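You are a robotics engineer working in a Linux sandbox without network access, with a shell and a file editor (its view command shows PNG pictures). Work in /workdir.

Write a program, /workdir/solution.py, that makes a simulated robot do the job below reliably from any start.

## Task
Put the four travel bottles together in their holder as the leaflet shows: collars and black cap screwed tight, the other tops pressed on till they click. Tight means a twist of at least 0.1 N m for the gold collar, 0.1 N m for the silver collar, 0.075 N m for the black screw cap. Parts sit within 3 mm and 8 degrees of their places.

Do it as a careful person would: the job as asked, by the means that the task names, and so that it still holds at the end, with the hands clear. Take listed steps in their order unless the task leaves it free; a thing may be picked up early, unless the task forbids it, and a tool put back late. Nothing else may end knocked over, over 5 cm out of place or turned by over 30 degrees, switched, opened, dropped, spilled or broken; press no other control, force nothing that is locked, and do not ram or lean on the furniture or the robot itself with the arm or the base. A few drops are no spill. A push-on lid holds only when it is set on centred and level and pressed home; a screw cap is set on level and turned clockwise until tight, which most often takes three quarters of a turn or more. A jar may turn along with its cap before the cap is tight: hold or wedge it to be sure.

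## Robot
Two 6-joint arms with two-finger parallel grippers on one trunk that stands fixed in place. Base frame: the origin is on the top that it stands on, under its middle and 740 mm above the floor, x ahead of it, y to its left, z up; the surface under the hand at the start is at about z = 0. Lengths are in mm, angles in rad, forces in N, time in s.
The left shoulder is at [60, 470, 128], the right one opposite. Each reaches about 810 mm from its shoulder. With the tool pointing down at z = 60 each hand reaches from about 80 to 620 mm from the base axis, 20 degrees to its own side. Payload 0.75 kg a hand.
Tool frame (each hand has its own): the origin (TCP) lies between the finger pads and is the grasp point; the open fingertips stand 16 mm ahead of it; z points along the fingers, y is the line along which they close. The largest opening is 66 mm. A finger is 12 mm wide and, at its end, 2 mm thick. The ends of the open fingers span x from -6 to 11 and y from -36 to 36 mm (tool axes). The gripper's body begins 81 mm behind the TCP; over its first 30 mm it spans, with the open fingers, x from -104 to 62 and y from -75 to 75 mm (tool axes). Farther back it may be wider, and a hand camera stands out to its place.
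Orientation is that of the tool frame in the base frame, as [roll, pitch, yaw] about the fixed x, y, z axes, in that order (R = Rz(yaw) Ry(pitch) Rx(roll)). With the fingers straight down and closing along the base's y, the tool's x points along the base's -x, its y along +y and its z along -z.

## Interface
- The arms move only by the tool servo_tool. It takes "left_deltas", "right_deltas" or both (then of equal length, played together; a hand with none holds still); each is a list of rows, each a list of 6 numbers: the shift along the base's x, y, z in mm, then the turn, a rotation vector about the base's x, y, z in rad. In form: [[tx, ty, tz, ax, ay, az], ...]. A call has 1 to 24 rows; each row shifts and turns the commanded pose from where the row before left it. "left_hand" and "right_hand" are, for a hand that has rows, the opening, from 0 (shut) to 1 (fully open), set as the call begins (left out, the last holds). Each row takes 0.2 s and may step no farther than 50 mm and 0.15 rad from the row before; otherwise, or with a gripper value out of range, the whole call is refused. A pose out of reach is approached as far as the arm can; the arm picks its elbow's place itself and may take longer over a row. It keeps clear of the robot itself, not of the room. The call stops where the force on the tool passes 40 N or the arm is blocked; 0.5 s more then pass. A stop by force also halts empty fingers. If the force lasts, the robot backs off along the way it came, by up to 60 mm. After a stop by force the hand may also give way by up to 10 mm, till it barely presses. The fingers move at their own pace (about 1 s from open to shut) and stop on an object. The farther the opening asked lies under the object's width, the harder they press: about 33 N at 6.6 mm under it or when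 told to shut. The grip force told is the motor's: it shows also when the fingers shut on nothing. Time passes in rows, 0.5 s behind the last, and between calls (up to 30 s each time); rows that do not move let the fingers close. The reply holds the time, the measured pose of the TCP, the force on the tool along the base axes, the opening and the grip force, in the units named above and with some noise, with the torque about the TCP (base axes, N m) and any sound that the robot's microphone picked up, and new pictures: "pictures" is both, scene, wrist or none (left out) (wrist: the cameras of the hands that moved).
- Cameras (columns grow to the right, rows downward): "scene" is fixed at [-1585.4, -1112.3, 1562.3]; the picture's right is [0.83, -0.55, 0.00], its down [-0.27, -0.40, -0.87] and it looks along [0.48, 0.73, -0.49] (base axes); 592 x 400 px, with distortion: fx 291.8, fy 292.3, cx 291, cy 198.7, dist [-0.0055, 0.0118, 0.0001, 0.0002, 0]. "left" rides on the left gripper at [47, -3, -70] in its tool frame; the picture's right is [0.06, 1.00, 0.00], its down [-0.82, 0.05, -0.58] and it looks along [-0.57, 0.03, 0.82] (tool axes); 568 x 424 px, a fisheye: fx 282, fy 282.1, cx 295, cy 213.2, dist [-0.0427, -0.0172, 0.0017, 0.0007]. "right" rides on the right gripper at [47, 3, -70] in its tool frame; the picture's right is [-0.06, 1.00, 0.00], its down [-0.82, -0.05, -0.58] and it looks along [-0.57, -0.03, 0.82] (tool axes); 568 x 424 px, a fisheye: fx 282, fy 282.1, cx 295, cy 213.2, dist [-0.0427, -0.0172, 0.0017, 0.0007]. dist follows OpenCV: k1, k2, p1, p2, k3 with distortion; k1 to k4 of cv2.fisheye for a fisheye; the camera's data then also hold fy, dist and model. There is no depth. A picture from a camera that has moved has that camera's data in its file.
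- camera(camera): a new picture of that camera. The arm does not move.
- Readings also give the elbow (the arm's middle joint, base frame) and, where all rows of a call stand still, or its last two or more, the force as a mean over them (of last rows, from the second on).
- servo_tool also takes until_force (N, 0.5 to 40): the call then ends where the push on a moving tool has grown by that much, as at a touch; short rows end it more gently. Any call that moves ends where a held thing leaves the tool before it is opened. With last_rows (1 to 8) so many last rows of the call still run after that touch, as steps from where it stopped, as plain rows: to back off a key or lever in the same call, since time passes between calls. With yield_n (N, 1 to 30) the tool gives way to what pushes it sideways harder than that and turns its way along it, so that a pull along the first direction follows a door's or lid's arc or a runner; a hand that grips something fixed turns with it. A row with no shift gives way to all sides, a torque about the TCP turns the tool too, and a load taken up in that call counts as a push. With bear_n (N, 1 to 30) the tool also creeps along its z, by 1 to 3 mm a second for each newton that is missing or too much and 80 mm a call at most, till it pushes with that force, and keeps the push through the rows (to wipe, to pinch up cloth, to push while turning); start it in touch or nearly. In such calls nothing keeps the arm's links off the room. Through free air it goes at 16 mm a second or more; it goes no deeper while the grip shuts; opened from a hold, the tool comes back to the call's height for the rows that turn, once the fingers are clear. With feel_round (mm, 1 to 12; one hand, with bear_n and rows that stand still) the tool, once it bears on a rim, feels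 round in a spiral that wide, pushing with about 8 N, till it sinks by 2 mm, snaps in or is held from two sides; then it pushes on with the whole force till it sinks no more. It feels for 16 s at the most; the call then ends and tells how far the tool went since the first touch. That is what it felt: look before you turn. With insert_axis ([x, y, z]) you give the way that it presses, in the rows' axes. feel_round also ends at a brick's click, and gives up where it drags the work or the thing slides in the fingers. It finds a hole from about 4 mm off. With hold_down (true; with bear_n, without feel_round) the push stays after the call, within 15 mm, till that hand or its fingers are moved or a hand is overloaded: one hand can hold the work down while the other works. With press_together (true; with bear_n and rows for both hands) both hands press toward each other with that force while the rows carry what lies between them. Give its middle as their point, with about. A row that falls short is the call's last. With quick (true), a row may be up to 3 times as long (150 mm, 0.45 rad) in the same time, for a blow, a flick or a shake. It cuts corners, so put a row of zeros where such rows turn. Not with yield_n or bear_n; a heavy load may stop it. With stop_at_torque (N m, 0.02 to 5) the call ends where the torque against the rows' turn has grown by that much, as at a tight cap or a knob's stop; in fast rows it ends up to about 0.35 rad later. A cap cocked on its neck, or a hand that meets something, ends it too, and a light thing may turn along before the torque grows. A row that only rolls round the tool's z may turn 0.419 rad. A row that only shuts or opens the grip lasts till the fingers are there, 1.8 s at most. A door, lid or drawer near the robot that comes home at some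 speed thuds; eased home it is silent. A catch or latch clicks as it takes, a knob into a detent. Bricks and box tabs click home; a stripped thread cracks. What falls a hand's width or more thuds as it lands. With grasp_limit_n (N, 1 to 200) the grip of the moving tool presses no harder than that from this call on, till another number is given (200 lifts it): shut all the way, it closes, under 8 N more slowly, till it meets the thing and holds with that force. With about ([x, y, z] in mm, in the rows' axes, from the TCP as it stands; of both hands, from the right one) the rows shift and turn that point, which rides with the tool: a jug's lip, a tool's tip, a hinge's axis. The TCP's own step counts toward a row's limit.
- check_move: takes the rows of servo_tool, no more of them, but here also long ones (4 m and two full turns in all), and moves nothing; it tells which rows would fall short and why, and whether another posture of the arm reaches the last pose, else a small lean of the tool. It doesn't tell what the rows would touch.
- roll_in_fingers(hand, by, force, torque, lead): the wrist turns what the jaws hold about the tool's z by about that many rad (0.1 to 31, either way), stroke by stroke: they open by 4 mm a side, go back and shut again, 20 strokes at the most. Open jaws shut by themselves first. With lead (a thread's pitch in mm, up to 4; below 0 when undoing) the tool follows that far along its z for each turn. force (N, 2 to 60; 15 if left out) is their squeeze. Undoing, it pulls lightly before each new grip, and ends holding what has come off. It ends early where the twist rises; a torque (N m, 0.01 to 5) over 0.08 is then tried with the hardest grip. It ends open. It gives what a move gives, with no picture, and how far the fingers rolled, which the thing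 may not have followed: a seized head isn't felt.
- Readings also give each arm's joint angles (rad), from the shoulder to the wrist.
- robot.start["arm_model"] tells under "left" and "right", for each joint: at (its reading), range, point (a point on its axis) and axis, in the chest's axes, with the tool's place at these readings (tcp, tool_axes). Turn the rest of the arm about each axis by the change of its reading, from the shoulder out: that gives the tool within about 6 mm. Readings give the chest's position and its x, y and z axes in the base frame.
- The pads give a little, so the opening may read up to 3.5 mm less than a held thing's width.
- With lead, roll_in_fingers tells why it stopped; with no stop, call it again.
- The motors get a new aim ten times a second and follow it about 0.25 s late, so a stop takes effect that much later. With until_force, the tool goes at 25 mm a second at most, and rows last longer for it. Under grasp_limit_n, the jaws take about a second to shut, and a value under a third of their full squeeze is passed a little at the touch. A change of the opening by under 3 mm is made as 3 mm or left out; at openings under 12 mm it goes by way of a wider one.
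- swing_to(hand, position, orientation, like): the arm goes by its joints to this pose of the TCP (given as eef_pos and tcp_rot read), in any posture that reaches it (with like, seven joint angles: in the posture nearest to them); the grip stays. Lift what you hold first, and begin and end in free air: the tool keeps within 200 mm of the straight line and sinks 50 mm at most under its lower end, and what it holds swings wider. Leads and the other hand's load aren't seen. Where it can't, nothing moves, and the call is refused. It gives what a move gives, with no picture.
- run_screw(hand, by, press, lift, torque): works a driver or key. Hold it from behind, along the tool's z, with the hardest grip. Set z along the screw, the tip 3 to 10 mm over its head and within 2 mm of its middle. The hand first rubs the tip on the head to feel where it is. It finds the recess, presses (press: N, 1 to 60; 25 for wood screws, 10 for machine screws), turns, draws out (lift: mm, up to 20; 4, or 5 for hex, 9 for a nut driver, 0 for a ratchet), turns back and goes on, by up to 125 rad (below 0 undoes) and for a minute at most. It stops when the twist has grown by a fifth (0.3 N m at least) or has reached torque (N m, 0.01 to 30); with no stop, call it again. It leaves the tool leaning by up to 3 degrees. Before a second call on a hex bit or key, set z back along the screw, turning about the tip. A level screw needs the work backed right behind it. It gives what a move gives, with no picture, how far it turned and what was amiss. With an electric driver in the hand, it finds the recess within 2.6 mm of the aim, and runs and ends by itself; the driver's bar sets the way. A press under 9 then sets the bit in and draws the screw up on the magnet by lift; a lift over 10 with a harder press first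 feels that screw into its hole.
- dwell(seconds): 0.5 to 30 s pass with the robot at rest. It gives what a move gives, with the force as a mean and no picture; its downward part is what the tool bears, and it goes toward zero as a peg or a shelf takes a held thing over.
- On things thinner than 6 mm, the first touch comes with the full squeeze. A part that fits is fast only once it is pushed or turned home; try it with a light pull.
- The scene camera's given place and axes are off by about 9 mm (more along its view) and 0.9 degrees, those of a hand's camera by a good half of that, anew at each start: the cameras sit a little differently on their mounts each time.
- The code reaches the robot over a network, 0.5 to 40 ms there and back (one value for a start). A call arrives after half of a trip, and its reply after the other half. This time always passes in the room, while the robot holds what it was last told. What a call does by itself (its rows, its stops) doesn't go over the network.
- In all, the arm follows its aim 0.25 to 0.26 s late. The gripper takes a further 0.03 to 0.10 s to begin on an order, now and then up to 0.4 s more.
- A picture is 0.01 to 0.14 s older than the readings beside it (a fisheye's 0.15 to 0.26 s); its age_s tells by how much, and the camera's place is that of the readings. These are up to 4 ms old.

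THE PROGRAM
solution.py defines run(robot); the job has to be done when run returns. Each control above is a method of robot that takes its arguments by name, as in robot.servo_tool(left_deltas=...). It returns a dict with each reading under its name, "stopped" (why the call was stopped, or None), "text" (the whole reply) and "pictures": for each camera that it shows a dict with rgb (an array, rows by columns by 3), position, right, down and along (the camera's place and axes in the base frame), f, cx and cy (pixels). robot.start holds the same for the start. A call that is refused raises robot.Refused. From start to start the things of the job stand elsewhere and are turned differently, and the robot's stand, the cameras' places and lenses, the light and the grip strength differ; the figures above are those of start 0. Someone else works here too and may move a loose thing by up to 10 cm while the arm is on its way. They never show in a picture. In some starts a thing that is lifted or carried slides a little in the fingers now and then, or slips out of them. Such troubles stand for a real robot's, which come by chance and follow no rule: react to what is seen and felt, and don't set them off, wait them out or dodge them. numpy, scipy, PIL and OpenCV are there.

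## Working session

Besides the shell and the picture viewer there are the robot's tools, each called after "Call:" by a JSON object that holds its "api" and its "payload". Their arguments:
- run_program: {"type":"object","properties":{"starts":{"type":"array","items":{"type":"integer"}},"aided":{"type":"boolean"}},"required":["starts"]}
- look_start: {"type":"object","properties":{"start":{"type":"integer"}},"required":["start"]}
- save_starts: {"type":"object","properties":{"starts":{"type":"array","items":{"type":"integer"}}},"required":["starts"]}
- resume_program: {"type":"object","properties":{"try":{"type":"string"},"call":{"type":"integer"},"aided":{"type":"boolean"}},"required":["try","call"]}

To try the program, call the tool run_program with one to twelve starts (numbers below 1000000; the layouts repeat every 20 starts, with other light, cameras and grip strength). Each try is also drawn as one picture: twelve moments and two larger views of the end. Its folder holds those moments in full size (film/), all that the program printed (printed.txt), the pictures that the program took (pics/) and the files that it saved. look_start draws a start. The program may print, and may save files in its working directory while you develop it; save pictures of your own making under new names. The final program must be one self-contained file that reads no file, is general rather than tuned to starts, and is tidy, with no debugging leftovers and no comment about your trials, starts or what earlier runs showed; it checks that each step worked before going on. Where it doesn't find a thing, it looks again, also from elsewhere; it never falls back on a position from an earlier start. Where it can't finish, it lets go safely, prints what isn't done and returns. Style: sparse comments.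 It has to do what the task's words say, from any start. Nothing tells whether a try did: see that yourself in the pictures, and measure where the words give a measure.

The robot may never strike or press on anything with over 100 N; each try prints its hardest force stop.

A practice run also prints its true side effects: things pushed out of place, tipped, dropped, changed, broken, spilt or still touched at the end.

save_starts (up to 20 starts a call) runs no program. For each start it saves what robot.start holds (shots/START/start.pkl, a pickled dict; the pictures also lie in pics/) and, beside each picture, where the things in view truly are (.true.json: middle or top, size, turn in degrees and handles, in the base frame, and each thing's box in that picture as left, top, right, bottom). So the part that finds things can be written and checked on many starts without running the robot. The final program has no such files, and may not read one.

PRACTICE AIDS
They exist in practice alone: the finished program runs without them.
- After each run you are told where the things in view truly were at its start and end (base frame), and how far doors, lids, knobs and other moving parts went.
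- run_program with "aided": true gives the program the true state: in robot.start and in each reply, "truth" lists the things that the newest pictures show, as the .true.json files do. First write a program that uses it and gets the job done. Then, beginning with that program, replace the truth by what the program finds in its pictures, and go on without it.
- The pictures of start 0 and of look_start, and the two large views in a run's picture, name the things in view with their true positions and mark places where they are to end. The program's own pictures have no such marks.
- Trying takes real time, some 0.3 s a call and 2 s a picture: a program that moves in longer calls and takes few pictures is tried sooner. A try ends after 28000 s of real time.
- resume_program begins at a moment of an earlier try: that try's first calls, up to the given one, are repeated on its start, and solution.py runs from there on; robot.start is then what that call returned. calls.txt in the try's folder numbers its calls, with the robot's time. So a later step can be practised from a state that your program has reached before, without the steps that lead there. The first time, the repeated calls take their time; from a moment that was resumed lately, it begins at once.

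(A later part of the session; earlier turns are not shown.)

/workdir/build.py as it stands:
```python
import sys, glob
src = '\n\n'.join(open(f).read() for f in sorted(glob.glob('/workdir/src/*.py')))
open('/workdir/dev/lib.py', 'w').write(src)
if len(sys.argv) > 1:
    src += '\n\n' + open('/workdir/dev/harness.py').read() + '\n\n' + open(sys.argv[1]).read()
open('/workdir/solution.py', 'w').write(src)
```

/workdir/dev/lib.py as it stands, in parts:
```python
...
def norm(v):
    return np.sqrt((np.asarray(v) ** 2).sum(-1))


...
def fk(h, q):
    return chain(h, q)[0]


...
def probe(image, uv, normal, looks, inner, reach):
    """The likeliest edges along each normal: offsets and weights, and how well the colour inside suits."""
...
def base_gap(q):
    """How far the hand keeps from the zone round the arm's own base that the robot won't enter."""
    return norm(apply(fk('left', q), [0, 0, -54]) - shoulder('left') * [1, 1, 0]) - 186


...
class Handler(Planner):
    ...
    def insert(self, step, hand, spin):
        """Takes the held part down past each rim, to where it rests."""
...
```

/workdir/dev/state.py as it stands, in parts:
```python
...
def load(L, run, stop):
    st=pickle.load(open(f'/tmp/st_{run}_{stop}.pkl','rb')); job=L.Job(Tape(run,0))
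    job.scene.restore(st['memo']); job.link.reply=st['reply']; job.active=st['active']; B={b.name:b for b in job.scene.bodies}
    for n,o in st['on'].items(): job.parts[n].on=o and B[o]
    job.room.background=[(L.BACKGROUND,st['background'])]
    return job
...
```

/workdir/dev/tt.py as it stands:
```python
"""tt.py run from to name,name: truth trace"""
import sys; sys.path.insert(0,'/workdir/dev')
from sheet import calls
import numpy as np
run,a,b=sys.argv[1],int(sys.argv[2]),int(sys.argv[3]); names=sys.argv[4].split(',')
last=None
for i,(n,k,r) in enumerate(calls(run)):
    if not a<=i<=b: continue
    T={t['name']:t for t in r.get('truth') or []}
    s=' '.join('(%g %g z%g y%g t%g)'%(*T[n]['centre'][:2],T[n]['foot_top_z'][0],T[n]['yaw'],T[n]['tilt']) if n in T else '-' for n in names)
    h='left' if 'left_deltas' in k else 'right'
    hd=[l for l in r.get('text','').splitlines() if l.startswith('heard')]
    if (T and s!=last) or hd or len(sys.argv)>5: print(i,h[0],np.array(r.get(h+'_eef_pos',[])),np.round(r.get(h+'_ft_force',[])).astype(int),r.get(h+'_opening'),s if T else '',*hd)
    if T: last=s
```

```bash
cd /workdir; python build.py dev/m_job.py; cat > /tmp/bf.py <<'E'
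import sys,pickle,re; sys.path.insert(0,'/workdir/dev')
from lib import *
from scipy.optimize import minimize
np.set_printoptions(precision=1,suppress=True,linewidth=200)
Q,Y=[],[]
for f in ('026','030'):
    for path,text in pickle.load(open(f'/workdir/runs/{f}_start1/probe.pkl','rb')):
        if 'every row' in text: Q+=[path[-1]]; Y+=[1]
        elif "robot's body" in text:
            k=int(re.search(r'short: row (\d+)',text).group(1)); Q+=[path[k],path[k-1]]; Y+=[0,1]
Q,Y=np.array(Q),np.array(Y); T=np.array([fk('right',q) for q in Q]); T[:,:3,3]-=[60,-470,0]
near=norm(T[:,:2,3])<300; T,Y,Q=T[near],Y[near],Q[near]; print(len(Y),(Y==0).sum())
def gaps(p,K,sym):
    out=[]
    for k in range(K):
        c,r=p[1+4*k:4+4*k],p[4+4*k]
        for s in ((1,-1) if sym else (1,)):
            P=T[:,:3,:3]@(c*[1,s,1])+T[:,:3,3]; out.append(np.hypot(norm(P[:,:2]),np.maximum(P[:,2]-p[0],0))-r)
    return np.min(out,0)
def loss(p,K,sym): return np.logaddexp(0,-(2*Y-1)*gaps(p,K,sym)/2.5).mean()
bg=np.array([base_gap(q) for q in Q]); print('old', min(((bg>t)!=Y).sum() for t in range(-10,20)))
rng=np.random.default_rng(0)
for K,sym in ((1,0),(1,1),(2,1),(3,1)):
    best=None
    for i in range(14):
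        p=np.r_[rng.uniform(0,100),np.c_[rng.uniform(-60,60,(K,2)),rng.uniform(-130,0,K),rng.uniform(130,180,K)].ravel()]
        r=minimize(loss,p,(K,sym),method='BFGS',options=dict(maxiter=150))
        if best is None or r.fun<best.fun: best=r
    g=gaps(best.x,K,sym); print(K,sym,round(best.fun,3),best.x,'wrong',((g>0)!=Y).sum(),'fail above',np.sort(g[Y==0])[-6:],'ok below',np.sort(g[Y==1])[:6])
E
python /tmp/bf.py
```

```text
2980 783
old 671
1 0 0.767 [ 20.2  -2.8  -1.1 -50.7 180.9] wrong 667 fail above [20.7 21.  22.2 24.3 35.7 48.4] ok below [-32.7 -30.2 -29.5 -27.8 -27.5 -26.8]
1 1 0.514 [ 21.4  -0.4  30.8 -38.  155.7] wrong 507 fail above [32.8 34.3 42.1 47.  61.3 80. ] ok below [-15.3 -14.8 -13.8 -13.1 -12.9 -12.7]
2 1 0.389 [ 19.2  -5.8  23.4 -99.6 178.3   1.7  34.9 -17.8 143.1] wrong 467 fail above [15.5 16.4 18.2 18.8 26.3 35.1] ok below [-17.2 -14.7 -14.6 -14.2 -13.8 -13.2]
3 1 0.361 [  18.3  -63.4   -1.5 -125.1  154.1   -2.4  -32.9  -69.5  164.2    2.7  -36.1  -11.5  139. ] wrong 461 fail above [14.1 14.1 14.6 15.9 16.9 18.2] ok below [-18.  -15.4 -14.5 -14.  -13.8 -13.6]
```

```bash
cd /workdir; f(){ grep -v "in hand off" runs/028_start$1/out.txt | sed -n "/$2/,/$3/p" | sed -E 's/ M\[[^]]*\]//; s/ [0-9]+s\]/]/; s/ +/ /g' | cut -c1-170 | head -$4; echo; }; f 86 'roller ball take' 'glass stopper take' 40; f 77 'found blue' ALL 14; python dev/tt.py 028_start85 496 504 'red bulb' all; python dev/tt.py 028_start86 586 594 'blue cap' all; grep -E "bulb take|cap take" runs/028_start8[56]/out.txt
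```

```text
[120] roller ball take right 90 [173 -279 z7 tilt90] (174 -274 z0 yaw47 tilt90)
[135] set down [119 100 z7 tilt90] (118 104 z-3 yaw91 tilt90)
[135] roller ball take left 52 [119 100 z7 tilt90] (118 104 z-3 yaw91 tilt90)
[146] peck 8 (0, 0) z 4.2 F[ 2 -5 12] op 12.1 29N (240 -112 z78 yaw-5 tilt2) (240 -113 z8 yaw87 tilt0)
[155] peck 8 (0, 0) z 7.6 F[ 7 -13 13] op 12.0 29N (240 -111 z82 yaw-5 tilt3) (240 -113 z8 yaw89 tilt0)
[160] peck 8 (1, 0) z 4.1 F[ 3 -9 12] op 12.0 29N (239 -112 z78 yaw-4 tilt3) (240 -113 z8 yaw89 tilt0)
[163] peck 8 (-1, 0) z 8.3 F[ 1 -3 12] op 12.0 29N (241 -111 z82 yaw-5 tilt2) (240 -113 z8 yaw89 tilt0)
[166] peck 8 (0, 1) z 4.6 F[-2 3 11] op 12.0 29N (240 -113 z78 yaw-4 tilt2) (240 -113 z8 yaw89 tilt0)
[171] peck 8 (0, -1) z 7.6 F[ 4 -8 11] op 12.0 30N (239 -110 z82 yaw-4 tilt4) (240 -113 z8 yaw89 tilt0)
[175] peck 8 (2, 0) z 5.6 F[-3 3 10] op 12.1 29N (239 -112 z78 yaw-4 tilt4) (240 -113 z8 yaw89 tilt0)
[178] peck 8 (-2, 0) z 8.3 F[ 7 -13 12] op 12.0 29N (243 -111 z82 yaw-5 tilt4) (241 -113 z8 yaw89 tilt2)
[187] peck 8 (0, 2) z 7.8 F[-1 2 11] op 12.0 29N (242 -115 z82 yaw-5 tilt3) (240 -113 z8 yaw89 tilt0)
[192] peck 8 (0, -2) z 4.8 F[-1 0 10] op 12.1 29N (239 -111 z78 yaw-5 tilt4) (240 -112 z8 yaw89 tilt1)
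[198] peck 8 (3, 0) z 8.3 F[ 1 -4 13] op 12.0 29N (238 -115 z82 yaw-5 tilt4) (240 -113 z8 yaw89 tilt0)
[202] peck 8 (-3, 0) z 8.6 F[ 0 -1 11] op 12.0 29N (242 -109 z82 yaw-5 tilt3) (240 -113 z8 yaw89 tilt1)
[203] TROUBLE Trouble('will not go in') F[ 6 -8 -4] op 12.0 29N
[211] set down [239 289 z7 tilt90] (236 294 z-3 yaw44 tilt90)
[211] end? [ 0.7 -0.71]
[212] end: [ 0.7 -0.72]
[212] roller ball take left 52 [239 289 z7 tilt90] (236 294 z-3 yaw44 tilt90)
[226] press False F[ 1 -12 12] op 12.2 29N
[229] left [-0.1 -0. 1.2] (240 -113 z75 yaw132 tilt0) (240 -113 z8 yaw89 tilt0)
[229] roller ball click [241 -119 z75 tilt1] (240 -113 z75 yaw132 tilt0)
 TEXT 235 heard: snap
[235] press True F[-1 -1 11] op 6.6 2N
[237] left FAST [ 0.1 -0. 0.3] (240 -113 z74 yaw133 tilt0) (240 -113 z8 yaw89 tilt0)
[237] glass stopper take right 0 [298 -444 z28 tilt0] (300 -438 z28 yaw-90 tilt0)

[512] found blue cap 0.87 [24 -110 z17 tilt90] (32 -110 z0 yaw128 tilt90)
[512] end? [-0.8 -0.61]
[513] end: [0.79 0.61]
[513] blue cap take right 125 [25 -109 z17 tilt90] (32 -110 z0 yaw128 tilt90)
[518] TROUBLE Trouble('no clear way') F[ 1 0 -7] op 32.4 33N
[525] set down [185 -260 z17 tilt90] (195 -257 z-6 yaw45 tilt90)
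[525] blue cap take right 60 [185 -260 z17 tilt90] (195 -257 z-6 yaw45 tilt90)
[532] unseen ['gold collar', 'spray head', 'spray pump'] ['(240 160 z73 yaw-142 tilt0)', '(241 161 z98 yaw23 tilt1)', '(241 161 z20 yaw134 tilt0)']
[533] unseen ['spray bottle', 'spray pump'] ['(240 160 z8 yaw-90 tilt0)', '(241 161 z20 yaw134 tilt0)']
[537] unseen ['spray head', 'spray pump'] ['(241 161 z98 yaw23 tilt1)', '(241 161 z20 yaw134 tilt0)']
[539] press False F[0 2 5] op 31.9 33N
[542] unseen ['spray head', 'spray pump'] ['(241 161 z98 yaw23 tilt1)', '(241 161 z20 yaw134 tilt0)']
[542] left [ 0. -0. 0.8] (241 160 z77 yaw165 tilt0) (240 160 z8 yaw-90 tilt0)
[542] blue cap click [237 156 z76 tilt1] (241 160 z77 yaw165 tilt0)

496 l [244.  185.2  53.1] [ 4 -7 -3] 36.0 (247 181 z-1 y-49 t88)
497 l [241.4 182.7  53.6] [ 2 -5 -2] 36.0 (247 181 z-1 y-49 t88)
498 l [241.8 183.5  40.5] [-2  0  5] 36.0 (247 181 z-1 y-49 t88)
499 l [242.2 183.7  21.4] [ 1 -1  5] 36.0 (247 181 z-1 y-49 t88)
500 l [240.8 182.2  23.4] [ 2 -7 -3] 36.0 (247 181 z-1 y-49 t88)
501 l [241.6 182.4  24. ] [ 3 -8  0] 13.6 (247 182 z-1 y14 t88)
502 l [241.5 183.3  23.4] [ 0  1 -1] 35.6 (249 183 z-3 y34 t88)
503 l [243.2 183.5  64.3] [ 0  0 -7] 35.6 (249 183 z-3 y34 t88)
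504 l [243.5 184.6  64.2] [0 4 0] 43.7 (249 183 z-3 y34 t88)
586 r [ 213.1 -311.9   62.7] [4 4 1] 66.0 (220 -290 z-2 y179 t90)
587 r [ 223.2 -300.1   89. ] [ 1 -1  5] 52.0 (220 -290 z-2 y179 t90)
588 r [ 221.7 -301.1   69.7] [-1  1  4] 52.0 (220 -290 z-2 y179 t90)
589 r [ 222.3 -302.1   55.3] [0 0 4] 52.0 (220 -290 z-2 y179 t90)
590 r [ 224.6 -302.7   36. ] [0 1 4] 52.0 (220 -290 z-2 y179 t90)
591 r [ 224.6 -302.6   36. ] [0 2 3] 52.0 (220 -290 z-2 y179 t90)
592 r [ 224.6 -302.6   36. ] [0 1 4] 52.0 (220 -290 z-2 y179 t90)
593 r [ 219.1 -302.2   75.4] [ 0  0 -6] 52.0 (220 -290 z-2 y179 t90)
594 r [ 219.3 -302.    76.2] [ 1  2 -6] 60.1 (220 -290 z-2 y179 t90)
runs/028_start85/out.txt:[371 652s] black screw cap take right -60 [504 -345 z11 tilt90] (496 -345 z0 yaw-32 tilt90)
runs/028_start85/out.txt:[390 690s] black screw cap take right 0 [295 -63 z76 tilt0] (290 -63 z76 yaw-54 tilt0)
runs/028_start85/out.txt:[430 739s] black screw cap take right 0 [295 -63 z73 tilt0] (290 -63 z74 yaw-13 tilt0)
runs/028_start85/out.txt:[495 839s] red bulb take left 60 [252 181 z9 tilt90] (247 181 z-1 yaw-49 tilt88)
runs/028_start85/out.txt:[504 858s] red bulb take left 52 [251 181 z9 tilt90] (249 183 z-3 yaw34 tilt88)
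runs/028_start85/out.txt:[532 914s] blue cap take right -52 [374 -155 z17 tilt90] (369 -156 z0 yaw167 tilt90)
runs/028_start86/out.txt:[436 729s] black screw cap take right -60 [158 -16 z11 tilt90] (157 -10 z0 yaw-95 tilt90)
runs/028_start86/out.txt:[456 770s] black screw cap take right 0 [240 -118 z76 tilt0] (240 -113 z76 yaw-39 tilt0)
runs/028_start86/out.txt:[496 819s] black screw cap take right 0 [241 -118 z73 tilt0] (240 -113 z73 yaw2 tilt0)
runs/028_start86/out.txt:[555 909s] red bulb take left -60 [356 -74 z9 tilt90] (355 -67 z-1 yaw-129 tilt88)
runs/028_start86/out.txt:[586 980s] blue cap take right 60 [219 -294 z17 tilt90] (220 -290 z-2 yaw179 tilt90)
runs/028_start86/out.txt:[594 995s] blue cap take right -60 [219 -295 z17 tilt90] (220 -290 z-2 yaw179 tilt90)
```

```bash
cd /workdir && wc -l src/*.py && cat src/f_room.py src/g_hand.py
```

```text
  155 src/a_geo.py
  105 src/b_shapes.py
   62 src/b_things.py
  201 src/c_view.py
  197 src/d_scene.py
   86 src/d_search.py
  203 src/d_sight.py
  154 src/e_arm.py
   64 src/f_room.py
  142 src/g_hand.py
   71 src/h_desk.py
  182 src/i_plan.py
  220 src/j_handle.py
  232 src/k_job.py
 2074 total
# ---------------------------------------------------------------- keeping clear

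def finger_points():
    depth, points = (-16, 36, 52, 80), []
    for z in (16, 12, 8, 3, -3, -10, -18, -27, -36, -46, -56, -68):
        x0, x1, y0, y1 = (np.interp(-z, depth, v) for v in
                          ((-6, -22, -26, -24), (10, 21, 26, 24), (0, 5, 7, 7), (2.5, 24, 27, 27)))
        points += [(x, y, z) for x in np.linspace(x0, x1, 3 if z > -15 else 4) for y in (y0, y1)]
    return np.array(points)


def skin(shape, spacing):
    points = []
    for solid in shape.solids:
        low, high = solid.corners.min(0), solid.corners.max(0)
        grid = np.stack(np.meshgrid(*[np.linspace(a, b, int((b - a) / spacing) + 2) for a, b in zip(low, high)]), -1)
        points.append(grid[((grid == low) | (grid == high)).any(-1)])
    return np.vstack(points)


FINGER_POINTS, WRIST_POINTS = finger_points(), skin(WRIST_PARTS, 24)


def distance_to(points, shapes, limit):
    """Each point's distance to the nearest of the placed shapes, where that is under `limit`."""
    nearest, low, high = np.full(len(points), float(limit)), points.min(0) - limit, points.max(0) + limit
    for shape, T in shapes:
        centre, half = apply(T, shape.centre), abs(T[:3, :3]) @ (shape.high - shape.centre)
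        if (centre + half > low).all() and (centre - half < high).all():
            near = np.nonzero((abs(points - centre) < half + limit).all(1))[0]
            if len(near):
                nearest[near] = np.minimum(nearest[near], shape.distance((points[near] - T[:3, 3]) @ T[:3, :3]))
    return nearest


def base_gap(q):
    """How far the hand keeps from the zone round the arm's own base that the robot won't enter."""
    return norm(apply(fk('left', q), [0, 0, -54]) - shoulder('left') * [1, 1, 0]) - 186


class Room:
    """How far a hand keeps from everything else."""

    def __init__(self, scene):
        self.scene, self.background = scene, []

    def shapes(self, skip=()):
        return STANDING + self.background + [(b.shape, b.T) for b in self.scene.bodies
                                             if b.T is not None and not b.hand and b not in skip]

    def gap(self, tool, opening, skip=(), load=None, floor=0., limit=20.):
        """The least clearance of the hand, and of its load (a shape and its pose in the tool), in mm."""
        fingers = FINGER_POINTS + [0, opening / 2, 0]
        near = np.vstack([fingers, fingers * [1, -1, 1]] + ([apply(load[1], load[0].corners[::2])] if load else []))
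        near, far = apply(tool, near), apply(tool, WRIST_POINTS)
        points, room = np.vstack([near, far]), np.r_[np.zeros(len(near)), np.full(len(far), 6.)]
        return min((distance_to(points, self.shapes(skip), limit + 6) - room).min(), limit,
                   near[:, 2].min() + floor, far[:, 2].min() - 6)

    def arm_gap(self, h, q):
        _, joints, _ = chain(h, q)
        points = joints[2] + np.linspace(0, 1, 9)[:, None] * (joints[3] - joints[2])
        forearm = min(distance_to(points, self.shapes()[len(STANDING):], 70).min(), points[:, 2].min()) - 45
        return min(forearm, base_gap(q))
# ---------------------------------------------------------------- one hand

PAD = np.array([0, 0, 10.])


def between(a, b, step=.04):
    n = int(abs(b - a).max() / step) + 1
    return [a + (b - a) * k / n for k in range(1, n + 1)]


class Hand:
    """Moves in the scene's true coordinates."""

    def __init__(self, link, h, sight, room):
        self.link, self.h, self.sight, self.scene, self.room = link, h, sight, sight.scene, room
        self.arm = Arm(link, h)
        self.bound_for, self.mishaps = self.arm.q, []

    @property
    def tool(self):
        return self.scene.tool(self.h)[0]

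    @property
    def opening(self):
        return self.link.opening(self.h)

    @property
    def held(self):
        return next((b for b in self.scene.bodies if b.hand == self.h and b.T is not None), None)

    def gap_at(self, q, opening):
        load = self.held and (self.held.shape, self.held.T)
        return min(self.room.gap(self.scene.tool(self.h, q)[0], opening, load=load), self.room.arm_gap(self.h, q))

    def qualms(self, q):
        """The cost of going back to a posture in which something went wrong."""
        return sum(3 * math.exp(-(norm(q - mishap) / .35) ** 2) for mishap in self.mishaps)

    def raised(self, q, by):
        """The posture that much higher, drawn in toward the shoulder as far as need be."""
        T = fk(self.h, q)
        inward = unit((shoulder(self.h) - T[:3, 3]) * [1, 1, 0])
        for back in (0, 25, 50, 80, -40, 120) if by else ():
            higher = ik(self.h, shifted(T, by * UP + back * inward))
            if slack(higher) > 0:
                return higher
        return q

    def route(self, goal, opening):
        start, best = self.arm.q, (-np.inf, None)
        ends = [(fk(self.h, q)[:3, 3], .6 * self.gap_at(q, opening)) for q in (start, goal)]
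        for detour, z in itertools.product(range(3), (0, 110, 160, 210, 270, 330)):
            a, b = (self.raised(q, max(0, z - p[2])) for q, (p, _) in zip((start, goal), ends))
            middle = (a + b) / 2
            if detour:
                middle[:5] = (middle[0], min(a[0], b[0]) - .3)[detour - 1], -.3, 1.7, 0, 1.5
            corners = [start, a, middle, b, goal]
            path = [q for u, v in zip(corners, corners[1:]) for q in between(u, v)]
            spare = 1.
            for q in path:
                here = fk(self.h, q)[:3, 3]
                wanted = min([16] + [gap + .15 * norm(here - p) for p, gap in ends])
                spare = min(spare, self.gap_at(q, opening) - wanted)
                if spare < min(best[0], 0):
                    break
            if spare > best[0]:
                best = spare, path
            if spare >= 0:
                break
        if best[0] < -10:
            raise Trouble('no clear way')
        return best[1]

    def travel(self, goal, opening=None, look=False):
        """Takes the joints to `goal` through free air."""
        self.bound_for = goal
        path = self.route(goal, max(self.opening, opening or 0))
        if not self.arm.run(path, .75 if self.held else .95, opening=opening, pictures='wrist' if look else 'none'):
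            raise Blocked('stopped on the way')

    def line_to(self, goal):
        start = self.tool
        twist = twist_to(start, goal)
        n = int(max(norm(twist[:3]) / 8, norm(twist[3:]) / .05)) + 1
        path = [self.scene.joints_for(self.h, nudged(start, twist * k / n)) for k in range(1, n + 1)]
        if any(q is None for q in path):
            raise Trouble('out of reach')
        return path

    def move(self, goal, speed=.35, look=False, **options):
        return self.arm.run(self.line_to(goal), speed, pictures='wrist' if look else 'none', **options)

    def rise(self, by, **options):
        while by > 10 and self.scene.joints_for(self.h, shifted(self.tool, by * UP)) is None:
            by -= 5
        return self.move(shifted(self.tool, by * UP), **options)

    def miss(self, goal, point):
        """The twist from the tool's pose to `goal`, about a point that rides with the tool."""
        return twist_to(self.tool @ pose(p=point), goal @ pose(p=point))

    def ease(self, goal, point=PAD, speed=.15, look=False, **options):
        """A short move. The waist follows small steps poorly, so it keeps still where the wrist can stand in."""
        path = self.line_to(goal)
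        J = carry_over(goal[:3, :3] @ point) @ jacobian(self.h, path[-1])
        weights = np.array([1, 1, 1, 20, 20, 20])
        step = np.r_[1, np.linalg.lstsq(J[:, 1:] * weights[:, None], -J[:, 0] * weights, rcond=None)[0]]
        if norm((J @ step)[3:]) * abs(path[-1][0] - self.arm.q[0]) < DEG:
            path = [q + step * (self.arm.q[0] - q[0]) for q in path]
        return self.arm.run(path, speed, pictures='wrist' if look else 'none', **options)

    def settle(self, goal, point=PAD, within=1., height=1.2, tries=6):
        for _ in range(tries):
            if self.arm.bearing:
                goal = shifted(goal, max(0, 1.5 - self.miss(goal, point)[2]) * UP)
            miss = self.miss(goal, point)
            there = norm(miss[:2]) < within and abs(miss[2]) < height and norm(miss[3:]) < 1.6 * DEG
            if there or self.link.reply['stopped'] or not self.ease(goal, point):
                break

    def push(self, force, rows=4, roll=0., line=None, **options):
        """Leads the joints by as much as it takes to bear down with that force, rolling the tool meanwhile.

        With `line`, a posture, the tool keeps to the upright line and the lean that it has there.
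        """
        arm = self.arm
        q = arm.q + [0, 0, 0, 0, 0, SIDE[self.h] * roll]
        if line is not None:
            T, kept = fk(self.h, q), fk(self.h, line)
            q = ik(self.h, pose(turn_onto(T[:3, 2], kept[:3, 2]) @ T[:3, :3], [*kept[:2, 3], T[2, 3]]))
        lead = jacobian(self.h, q)[2] * -force / 1000 / STIFFNESS
        aim = q - arm.sag(q) + lead + np.clip(2 * lead, -arm.play, arm.play)
        return arm.send([arm.aim + (aim - arm.aim) * k / rows for k in range(1, rows + 1)], **options)

    def view(self):
        """The picture that came with the last move, or a new one."""
        pictures = self.link.reply.get('pictures', {})
        picture = pictures.pop(self.h, None) or self.link.robot.camera(camera=self.h)['pictures'][self.h]
        return self.scene.view(self.h, picture)

    def grip(self, opening, rows=3):
        self.arm.send([], rows, opening)
```

```bash
cd /workdir && cat src/h_desk.py src/i_plan.py
```

```text
# ---------------------------------------------------------------- looking round with both hands

# Tool stations for the right hand (mirrored for the left): x, y, z, heading, tilt.
NEAR = [(250, -110, 230, 25, 0), (300, -20, 210, 55, 15), (170, -60, 200, 0, 20), (140, -240, 220, 20, -12),
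        (260, -380, 220, 0, -5)]
OUTER = [(400, -430, 220, -15, 0), (470, -300, 220, 0, 10), (400, -130, 220, 10, 0), (270, -350, 220, 60, -15),
         (110, -290, 240, -10, -15), (50, -230, 220, -50, -15)]
CHANGES = (0, 0, 0, 0, 0), (25, -30, 30, 25, 0), (-15, -20, -25, -20, 5), (0, 0, 50, 0, 0)
PARKED = (250, -480, 260, 0, 0)


def station(h, x, y, z, heading, tilt):
    return ik(h, pose(tool_axes(SIDE[h] * heading * DEG, tilt * DEG), [x, SIDE[h] * y, z]))


def strain(q):
    """How awkward a posture is."""
    wrist = .25 * q[3] ** 2 + ramp(q[4], .7, .15) + .04 * q[5] ** 2
    return wrist + 3 * ramp(slack(q), .25, 0) ** 2 + 6 * ramp(base_gap(q), 30, 5)


class Desk:
    """Both hands. Only one works at a time, while the other is parked."""

    def __init__(self, robot):
        self.link = Link(robot)
        self.sight = Sight(self.link)
        self.scene, self.parts = self.sight.scene, self.sight.parts
        self.room = Room(self.scene)
        self.hands = {h: Hand(self.link, h, self.sight, self.room) for h in HANDS}
        self.active = 'left'

    def use(self, h):
        if h != self.active:
            self.hands[self.active].travel(station(self.active, *PARKED), STROKE)
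            self.active = h
        return self.hands[h]

    def survey(self, stations, change=0):
        """A picture from each station with each hand, drawn back where the station has no room."""
        views = []
        for h in (OTHER[self.active], self.active):
            hand = self.use(h)
            for x, *rest in np.add(stations, CHANGES[change % len(CHANGES)]):
                postures = [station(h, x - back, *rest) for back in (0, 40, 80, 120)]
                q = next((q for q in postures if slack(q) > 0 and hand.gap_at(q, STROKE) > 5), None)
                if q is not None:
                    hand.travel(q, STROKE, look=True)
                    views.append(hand.view())
        return views

    def look_at(self, point, headings, distance=130., slopes=(35, 50, 20)):
        """Takes a camera that far from the point, looking along one of the headings; None if neither can get there."""
        best = np.inf, None, None
        for h in HANDS:
            for heading in headings:
                for k, slope in enumerate(slopes):
                    for aside in (0, -20, 20):
                        sightline = tool_axes(heading, slope * DEG)[:, 2]
                        R = tool_axes(heading + aside * DEG, (slope - 25) * DEG)
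                        tool = pose(R, point - distance * sightline - R @ self.scene.mount(h)[:3, 3])
                        q = ik(h, tool)
                        if slack(q) > .05:
                            cost = strain(q) + self.hands[h].qualms(q) + .4 * k + .015 * abs(aside) + .7 * (h != self.active)
                            q = self.scene.joints_for(h, tool) if cost < best[0] else None
                            if q is not None and self.hands[h].gap_at(q, STROKE) > 12:
                                best = cost, h, q
        if best[1]:
            hand = self.use(best[1])
            hand.travel(best[2], STROKE, look=True)
            return hand.view()
# ---------------------------------------------------------------- choosing grasps

SPINS = np.arange(0, 360, 15) * DEG
LEANS = sorted({sign * lean for lean in (0, 15, 30, 45, 52, 60, 75, 90, 110, 125, 140) for sign in (1, -1)})
SKEW = np.where(np.arange(len(SPINS)) % 6, np.inf, 0)
STAGING_AREAS = (180, 0), (380, 0), (260, -270), (260, 270)


class Grip:
    """T is the part's pose in the tool; the fingers meet it that far up its axis, where it is that wide."""

    def __init__(self, R, at, depth, width, cost=0., aside=0., give=4.):
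        self.T = pose(R, [aside, 0, depth] - at * R[:, 2])
        self.at, self.width, self.cost, self.give = at, width, cost, give

    def holds(self, opening, margin=0.):
        return -self.give - margin < opening - self.width < 2 + margin

    def clears(self, shape):
        """Whether the fingers keep off the wider pieces of the part."""
        wider = [solid for solid in shape.solids if solid.corners[:, 0].max() > self.width / 2 + .5]
        points = apply(inv(self.T), FINGER_POINTS + [0, self.width / 2, 0])
        return not wider or Shape(*wider).distance(points).min() > 2.5


class Step:
    """Where a part goes and how it is handled.

    seat: height of its lower end over the bottle's foot (a bottle's: over the table); rest: how far above that it
    comes to rest before it is fixed; gates: the heights above the seat at which it has to pass a rim;
    at, width, depth: where on the part, and how far along the tool's z, it is gripped;
    onto: the part that it is centred on.
    """

    def __init__(self, name, bottle, seat, rest, gates, at, width, depth, onto=None, screwed=False):
        self.name, self.bottle, self.seat, self.rest, self.gates = name, bottle, seat, rest, gates
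        self.onto, self.screwed = onto or bottle, screwed
        shape, self.grips = SHAPES[name], {}
        length = shape.high[2]
        for lean in LEANS:
            R = tool_axes(0, lean * DEG).T
            grips = [grip for grip in (Grip(R, at + up, depth, width) for up in range(4)) if grip.clears(shape)]
            if grips:
                self.grips[lean] = grips[0]
            if name in POCKETS and abs(lean) > 40:
                self.grips['body', lean] = Grip(R, .55 * length - 4, 8, 2 * shape.high[0], 1 + SKEW)
        for side in (1, -1) if name in ROLLING else ():
            self.grips['ends', side] = Grip(rot([side * math.pi / 2, 0, 0]), length / 2, depth, length, 2., give=8.)
        self.pushes = [Grip(tool_axes(0, lean * DEG).T, length, 16, 6, aside=2.5) for lean in (0, 10, -10)]
        self.from_above = [self.grips[lean] for lean in (0, 15, -15) if lean in self.grips]
        self.pointed = name in HANGS


STEPS = [
    Step('spray bottle', None, 8, 0, [18], 69.5, 19.2, 11.5),
    Step('dropper bottle', None, 8, 0, [18], 63.5, 16.2, 11.5),
    Step('roller bottle', None, 8, 0, [18], 69.5, 14.2, 11.5),
    Step('dabber bottle', None, 8, 0, [18], 49.5, 16.2, 11.5),
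    Step('spray pump', 'spray bottle', 12.5, 0, [61.5, 7.5], 71, 12.1, 10),
    Step('pipette', 'dropper bottle', 10.5, 0, [57.5], 67, 8.2, 10),
    Step('roller ball', 'roller bottle', 66, 1, [8], 14, 14, 12.5),
    Step('glass stopper', 'dabber bottle', 12, 1, [42, 8], 54, 17.3, 9),
    Step('gold collar', 'spray bottle', 65, 5, [33, 11], 10, 27.2, 11.5, screwed=True),
    Step('silver collar', 'dropper bottle', 59, 4.5, [25, 12], 8.5, 24, 10.5, screwed=True),
    Step('black screw cap', 'roller bottle', 64, 4.5, [25, 10], 18, 22, 10, screwed=True),
    Step('spray head', 'spray bottle', 91, 6, [7], 8.5, 14, 10.5, 'spray pump'),
    Step('red bulb', 'dropper bottle', 73, 2, [11], 17, 17.8, 11.5, 'pipette'),
    Step('blue cap', 'spray bottle', 67, 2, [38, 12], 30, 33.7, 7)]
STEP_OF = {step.name: step for step in STEPS}


class Place:
    """A pose to put a part in, the cost of each grasp there, and the cost of the rest of the way."""

    def __init__(self, T, lift, costs, onward):
        self.T, self.lift, self.costs, self.onward = T, lift, costs, onward


class Planner(Desk):
    def base(self, step):
        return self.parts[step.bottle] if step.bottle else self.sight.holder

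    def target(self, step):
        if step.bottle:
            bottle, mate = self.base(step).T, self.parts[step.onto]
            aside = apply(inv(bottle) @ mate.T, [0, 0, mate.height])[:2] if mate.on else (0, 0)
            return bottle @ pose(p=(*aside, step.seat))
        return self.base(step).T @ pose(p=(0, POCKETS[step.name][0], step.seat))

    def lift(self, part):
        """How far the part has to rise to come free."""
        return max(30, part.on.T[2, 3] + part.on.shape.high[2] - part.T[2, 3] + 10 if part.on else 0)

    def rating(self, h, part, tool, width, lift):
        """The cost of working at this tool pose; infinite where it is out of reach or too tight."""
        if tool[2, 2] > -.4 or abs(tool[2, 1]) > .45 or slack(ik(h, tool)) < -.03:
            return np.inf
        gap = self.room.gap(tool, width + 8, [part], floor=6, limit=10)
        postures = [self.scene.joints_for(h, shifted(tool, z * UP)) for z in (0, lift)] if gap > -1 else [None]
        if min(map(slack, postures)) < .04 or self.room.arm_gap(h, postures[0]) < 10:
            return np.inf
        tilt = math.acos(min(1, -tool[2, 2]))
        tightness = 4 * ramp(gap, 7, 0) ** 2 + 8 * ramp(gap, 1, -1)
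        posture = max(map(strain, postures)) + self.hands[h].qualms(postures[1])
        return posture + tightness + 6 * tool[2, 1] ** 2 + .5 * tilt + .6 * tilt ** 2

    def ratings(self, h, part, T, hold, width, lift):
        tools = T @ np.array([pose(rz(spin)) for spin in SPINS]) @ inv(hold)
        return np.array([self.rating(h, part, tool, width, lift) for tool in tools])

    def costs(self, step, T, lift):
        """For each hand, grip and spin: the cost of gripping the part where it has the pose T."""
        return np.array([[self.ratings(h, self.parts[step.name], T, grip.T, grip.width, lift) + grip.cost / 2
                          for grip in step.grips.values()] for h in HANDS])

    def free_spots(self, part):
        grid = np.stack(np.meshgrid(np.arange(120, 480, 15), np.arange(-400, 401, 15), 15), -1).reshape(-1, 3)
        room = distance_to(grid, self.room.shapes([part]), 80)
        return [grid[np.argmin(norm(grid[:, :2] - area) + 12 * (80 - room)), :2] for area in STAGING_AREAS]

    def places(self, step):
        """The part's own place, then poses on the table from which it could be taken afresh."""
        part, target, lift = self.parts[step.name], self.target(step), step.gates[0] + 20
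        own = Place(target, lift, self.costs(step, target, lift), 0.)
        yield own
        stances = [(UPRIGHT, 0)] if part.height < 3.45 * part.foot else []
        if part.height > 1.2 * part.width and not part.square:
            stances += [(LYING, yaw * DEG) for yaw in range(0, 360, 45)]
        spots = self.free_spots(part)
        for spot in spots:
            for stance, yaw in stances:
                T = part.resting(stance, spot, yaw)
                costs = self.costs(step, T, 30)
                yield Place(T, 30, costs, 2.5 + min((costs.min(2) + own.costs.min(2)).min(), 30))
        for spot in spots if part.hand else ():
            yield Place(part.grounded(self.scene.placed(part)[0][:3, :3], spot), 30, None, 60.)

    def plan(self, step):
        """The hand, grip and spin to take the part with."""
        part, best = self.parts[step.name], (np.inf,)
        start = self.costs(step, part.T, self.lift(part) + 3)
        start[HANDS.index(OTHER[self.active])] += .3
        for place in self.places(step):
            total = start[..., None] + place.costs[..., None, :] + place.onward
            if part.square and not place.onward:
                total = total + [np.roll(SKEW, k) for k in range(len(SPINS))]
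            best = min(best, (total.min(), *np.unravel_index(total.argmin(), total.shape)))
            if best[0] < 5.5 or np.isinf(start.min()):
                break
        if np.isinf(best[0]):
            raise Lost(part, 'no way to grip it')
        return HANDS[best[1]], list(step.grips.values())[best[2]], SPINS[best[3]]

    def destination(self, step, width, reluctance):
        """Where to put the held part, given how it lies in the fingers: the place and the spin about its axis."""
        part, best = self.parts[step.name], (np.inf, None, None)
        for place in self.places(step):
            total = self.ratings(part.hand, part, place.T, part.T, width, place.lift) + (place.onward or reluctance)
            if part.square and not place.onward:
                total += SKEW
            if total.min() < best[0]:
                best = total.min(), place, SPINS[total.argmin()]
            if best[0] < 5.5:
                break
        if np.isinf(best[0]):
            raise Trouble('nowhere to put it')
        return best[1:]

    def approach(self, step, grips, wound=False):
        """The hand, grip and spin for a part on its place, by the first grip that will do; if asked, wound back."""
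        part = self.parts[step.name]
        for grip in grips:
            costs = np.array([self.ratings(h, part, part.T, grip.T, grip.width, 22) + .3 * (h != self.active)
                              for h in HANDS])
            if np.isfinite(costs.min()):
                i, k = np.unravel_index(costs.argmin(), costs.shape)
                h = HANDS[i]
                if wound:
                    k = min(np.nonzero(np.isfinite(costs[i]))[0], key=lambda n: SIDE[h] * self.scene.joints_for(
                        h, part.T @ pose(rz(SPINS[n])) @ inv(grip.T))[5])
                return h, grip, SPINS[k]
        raise Trouble('no way to grip it')
```

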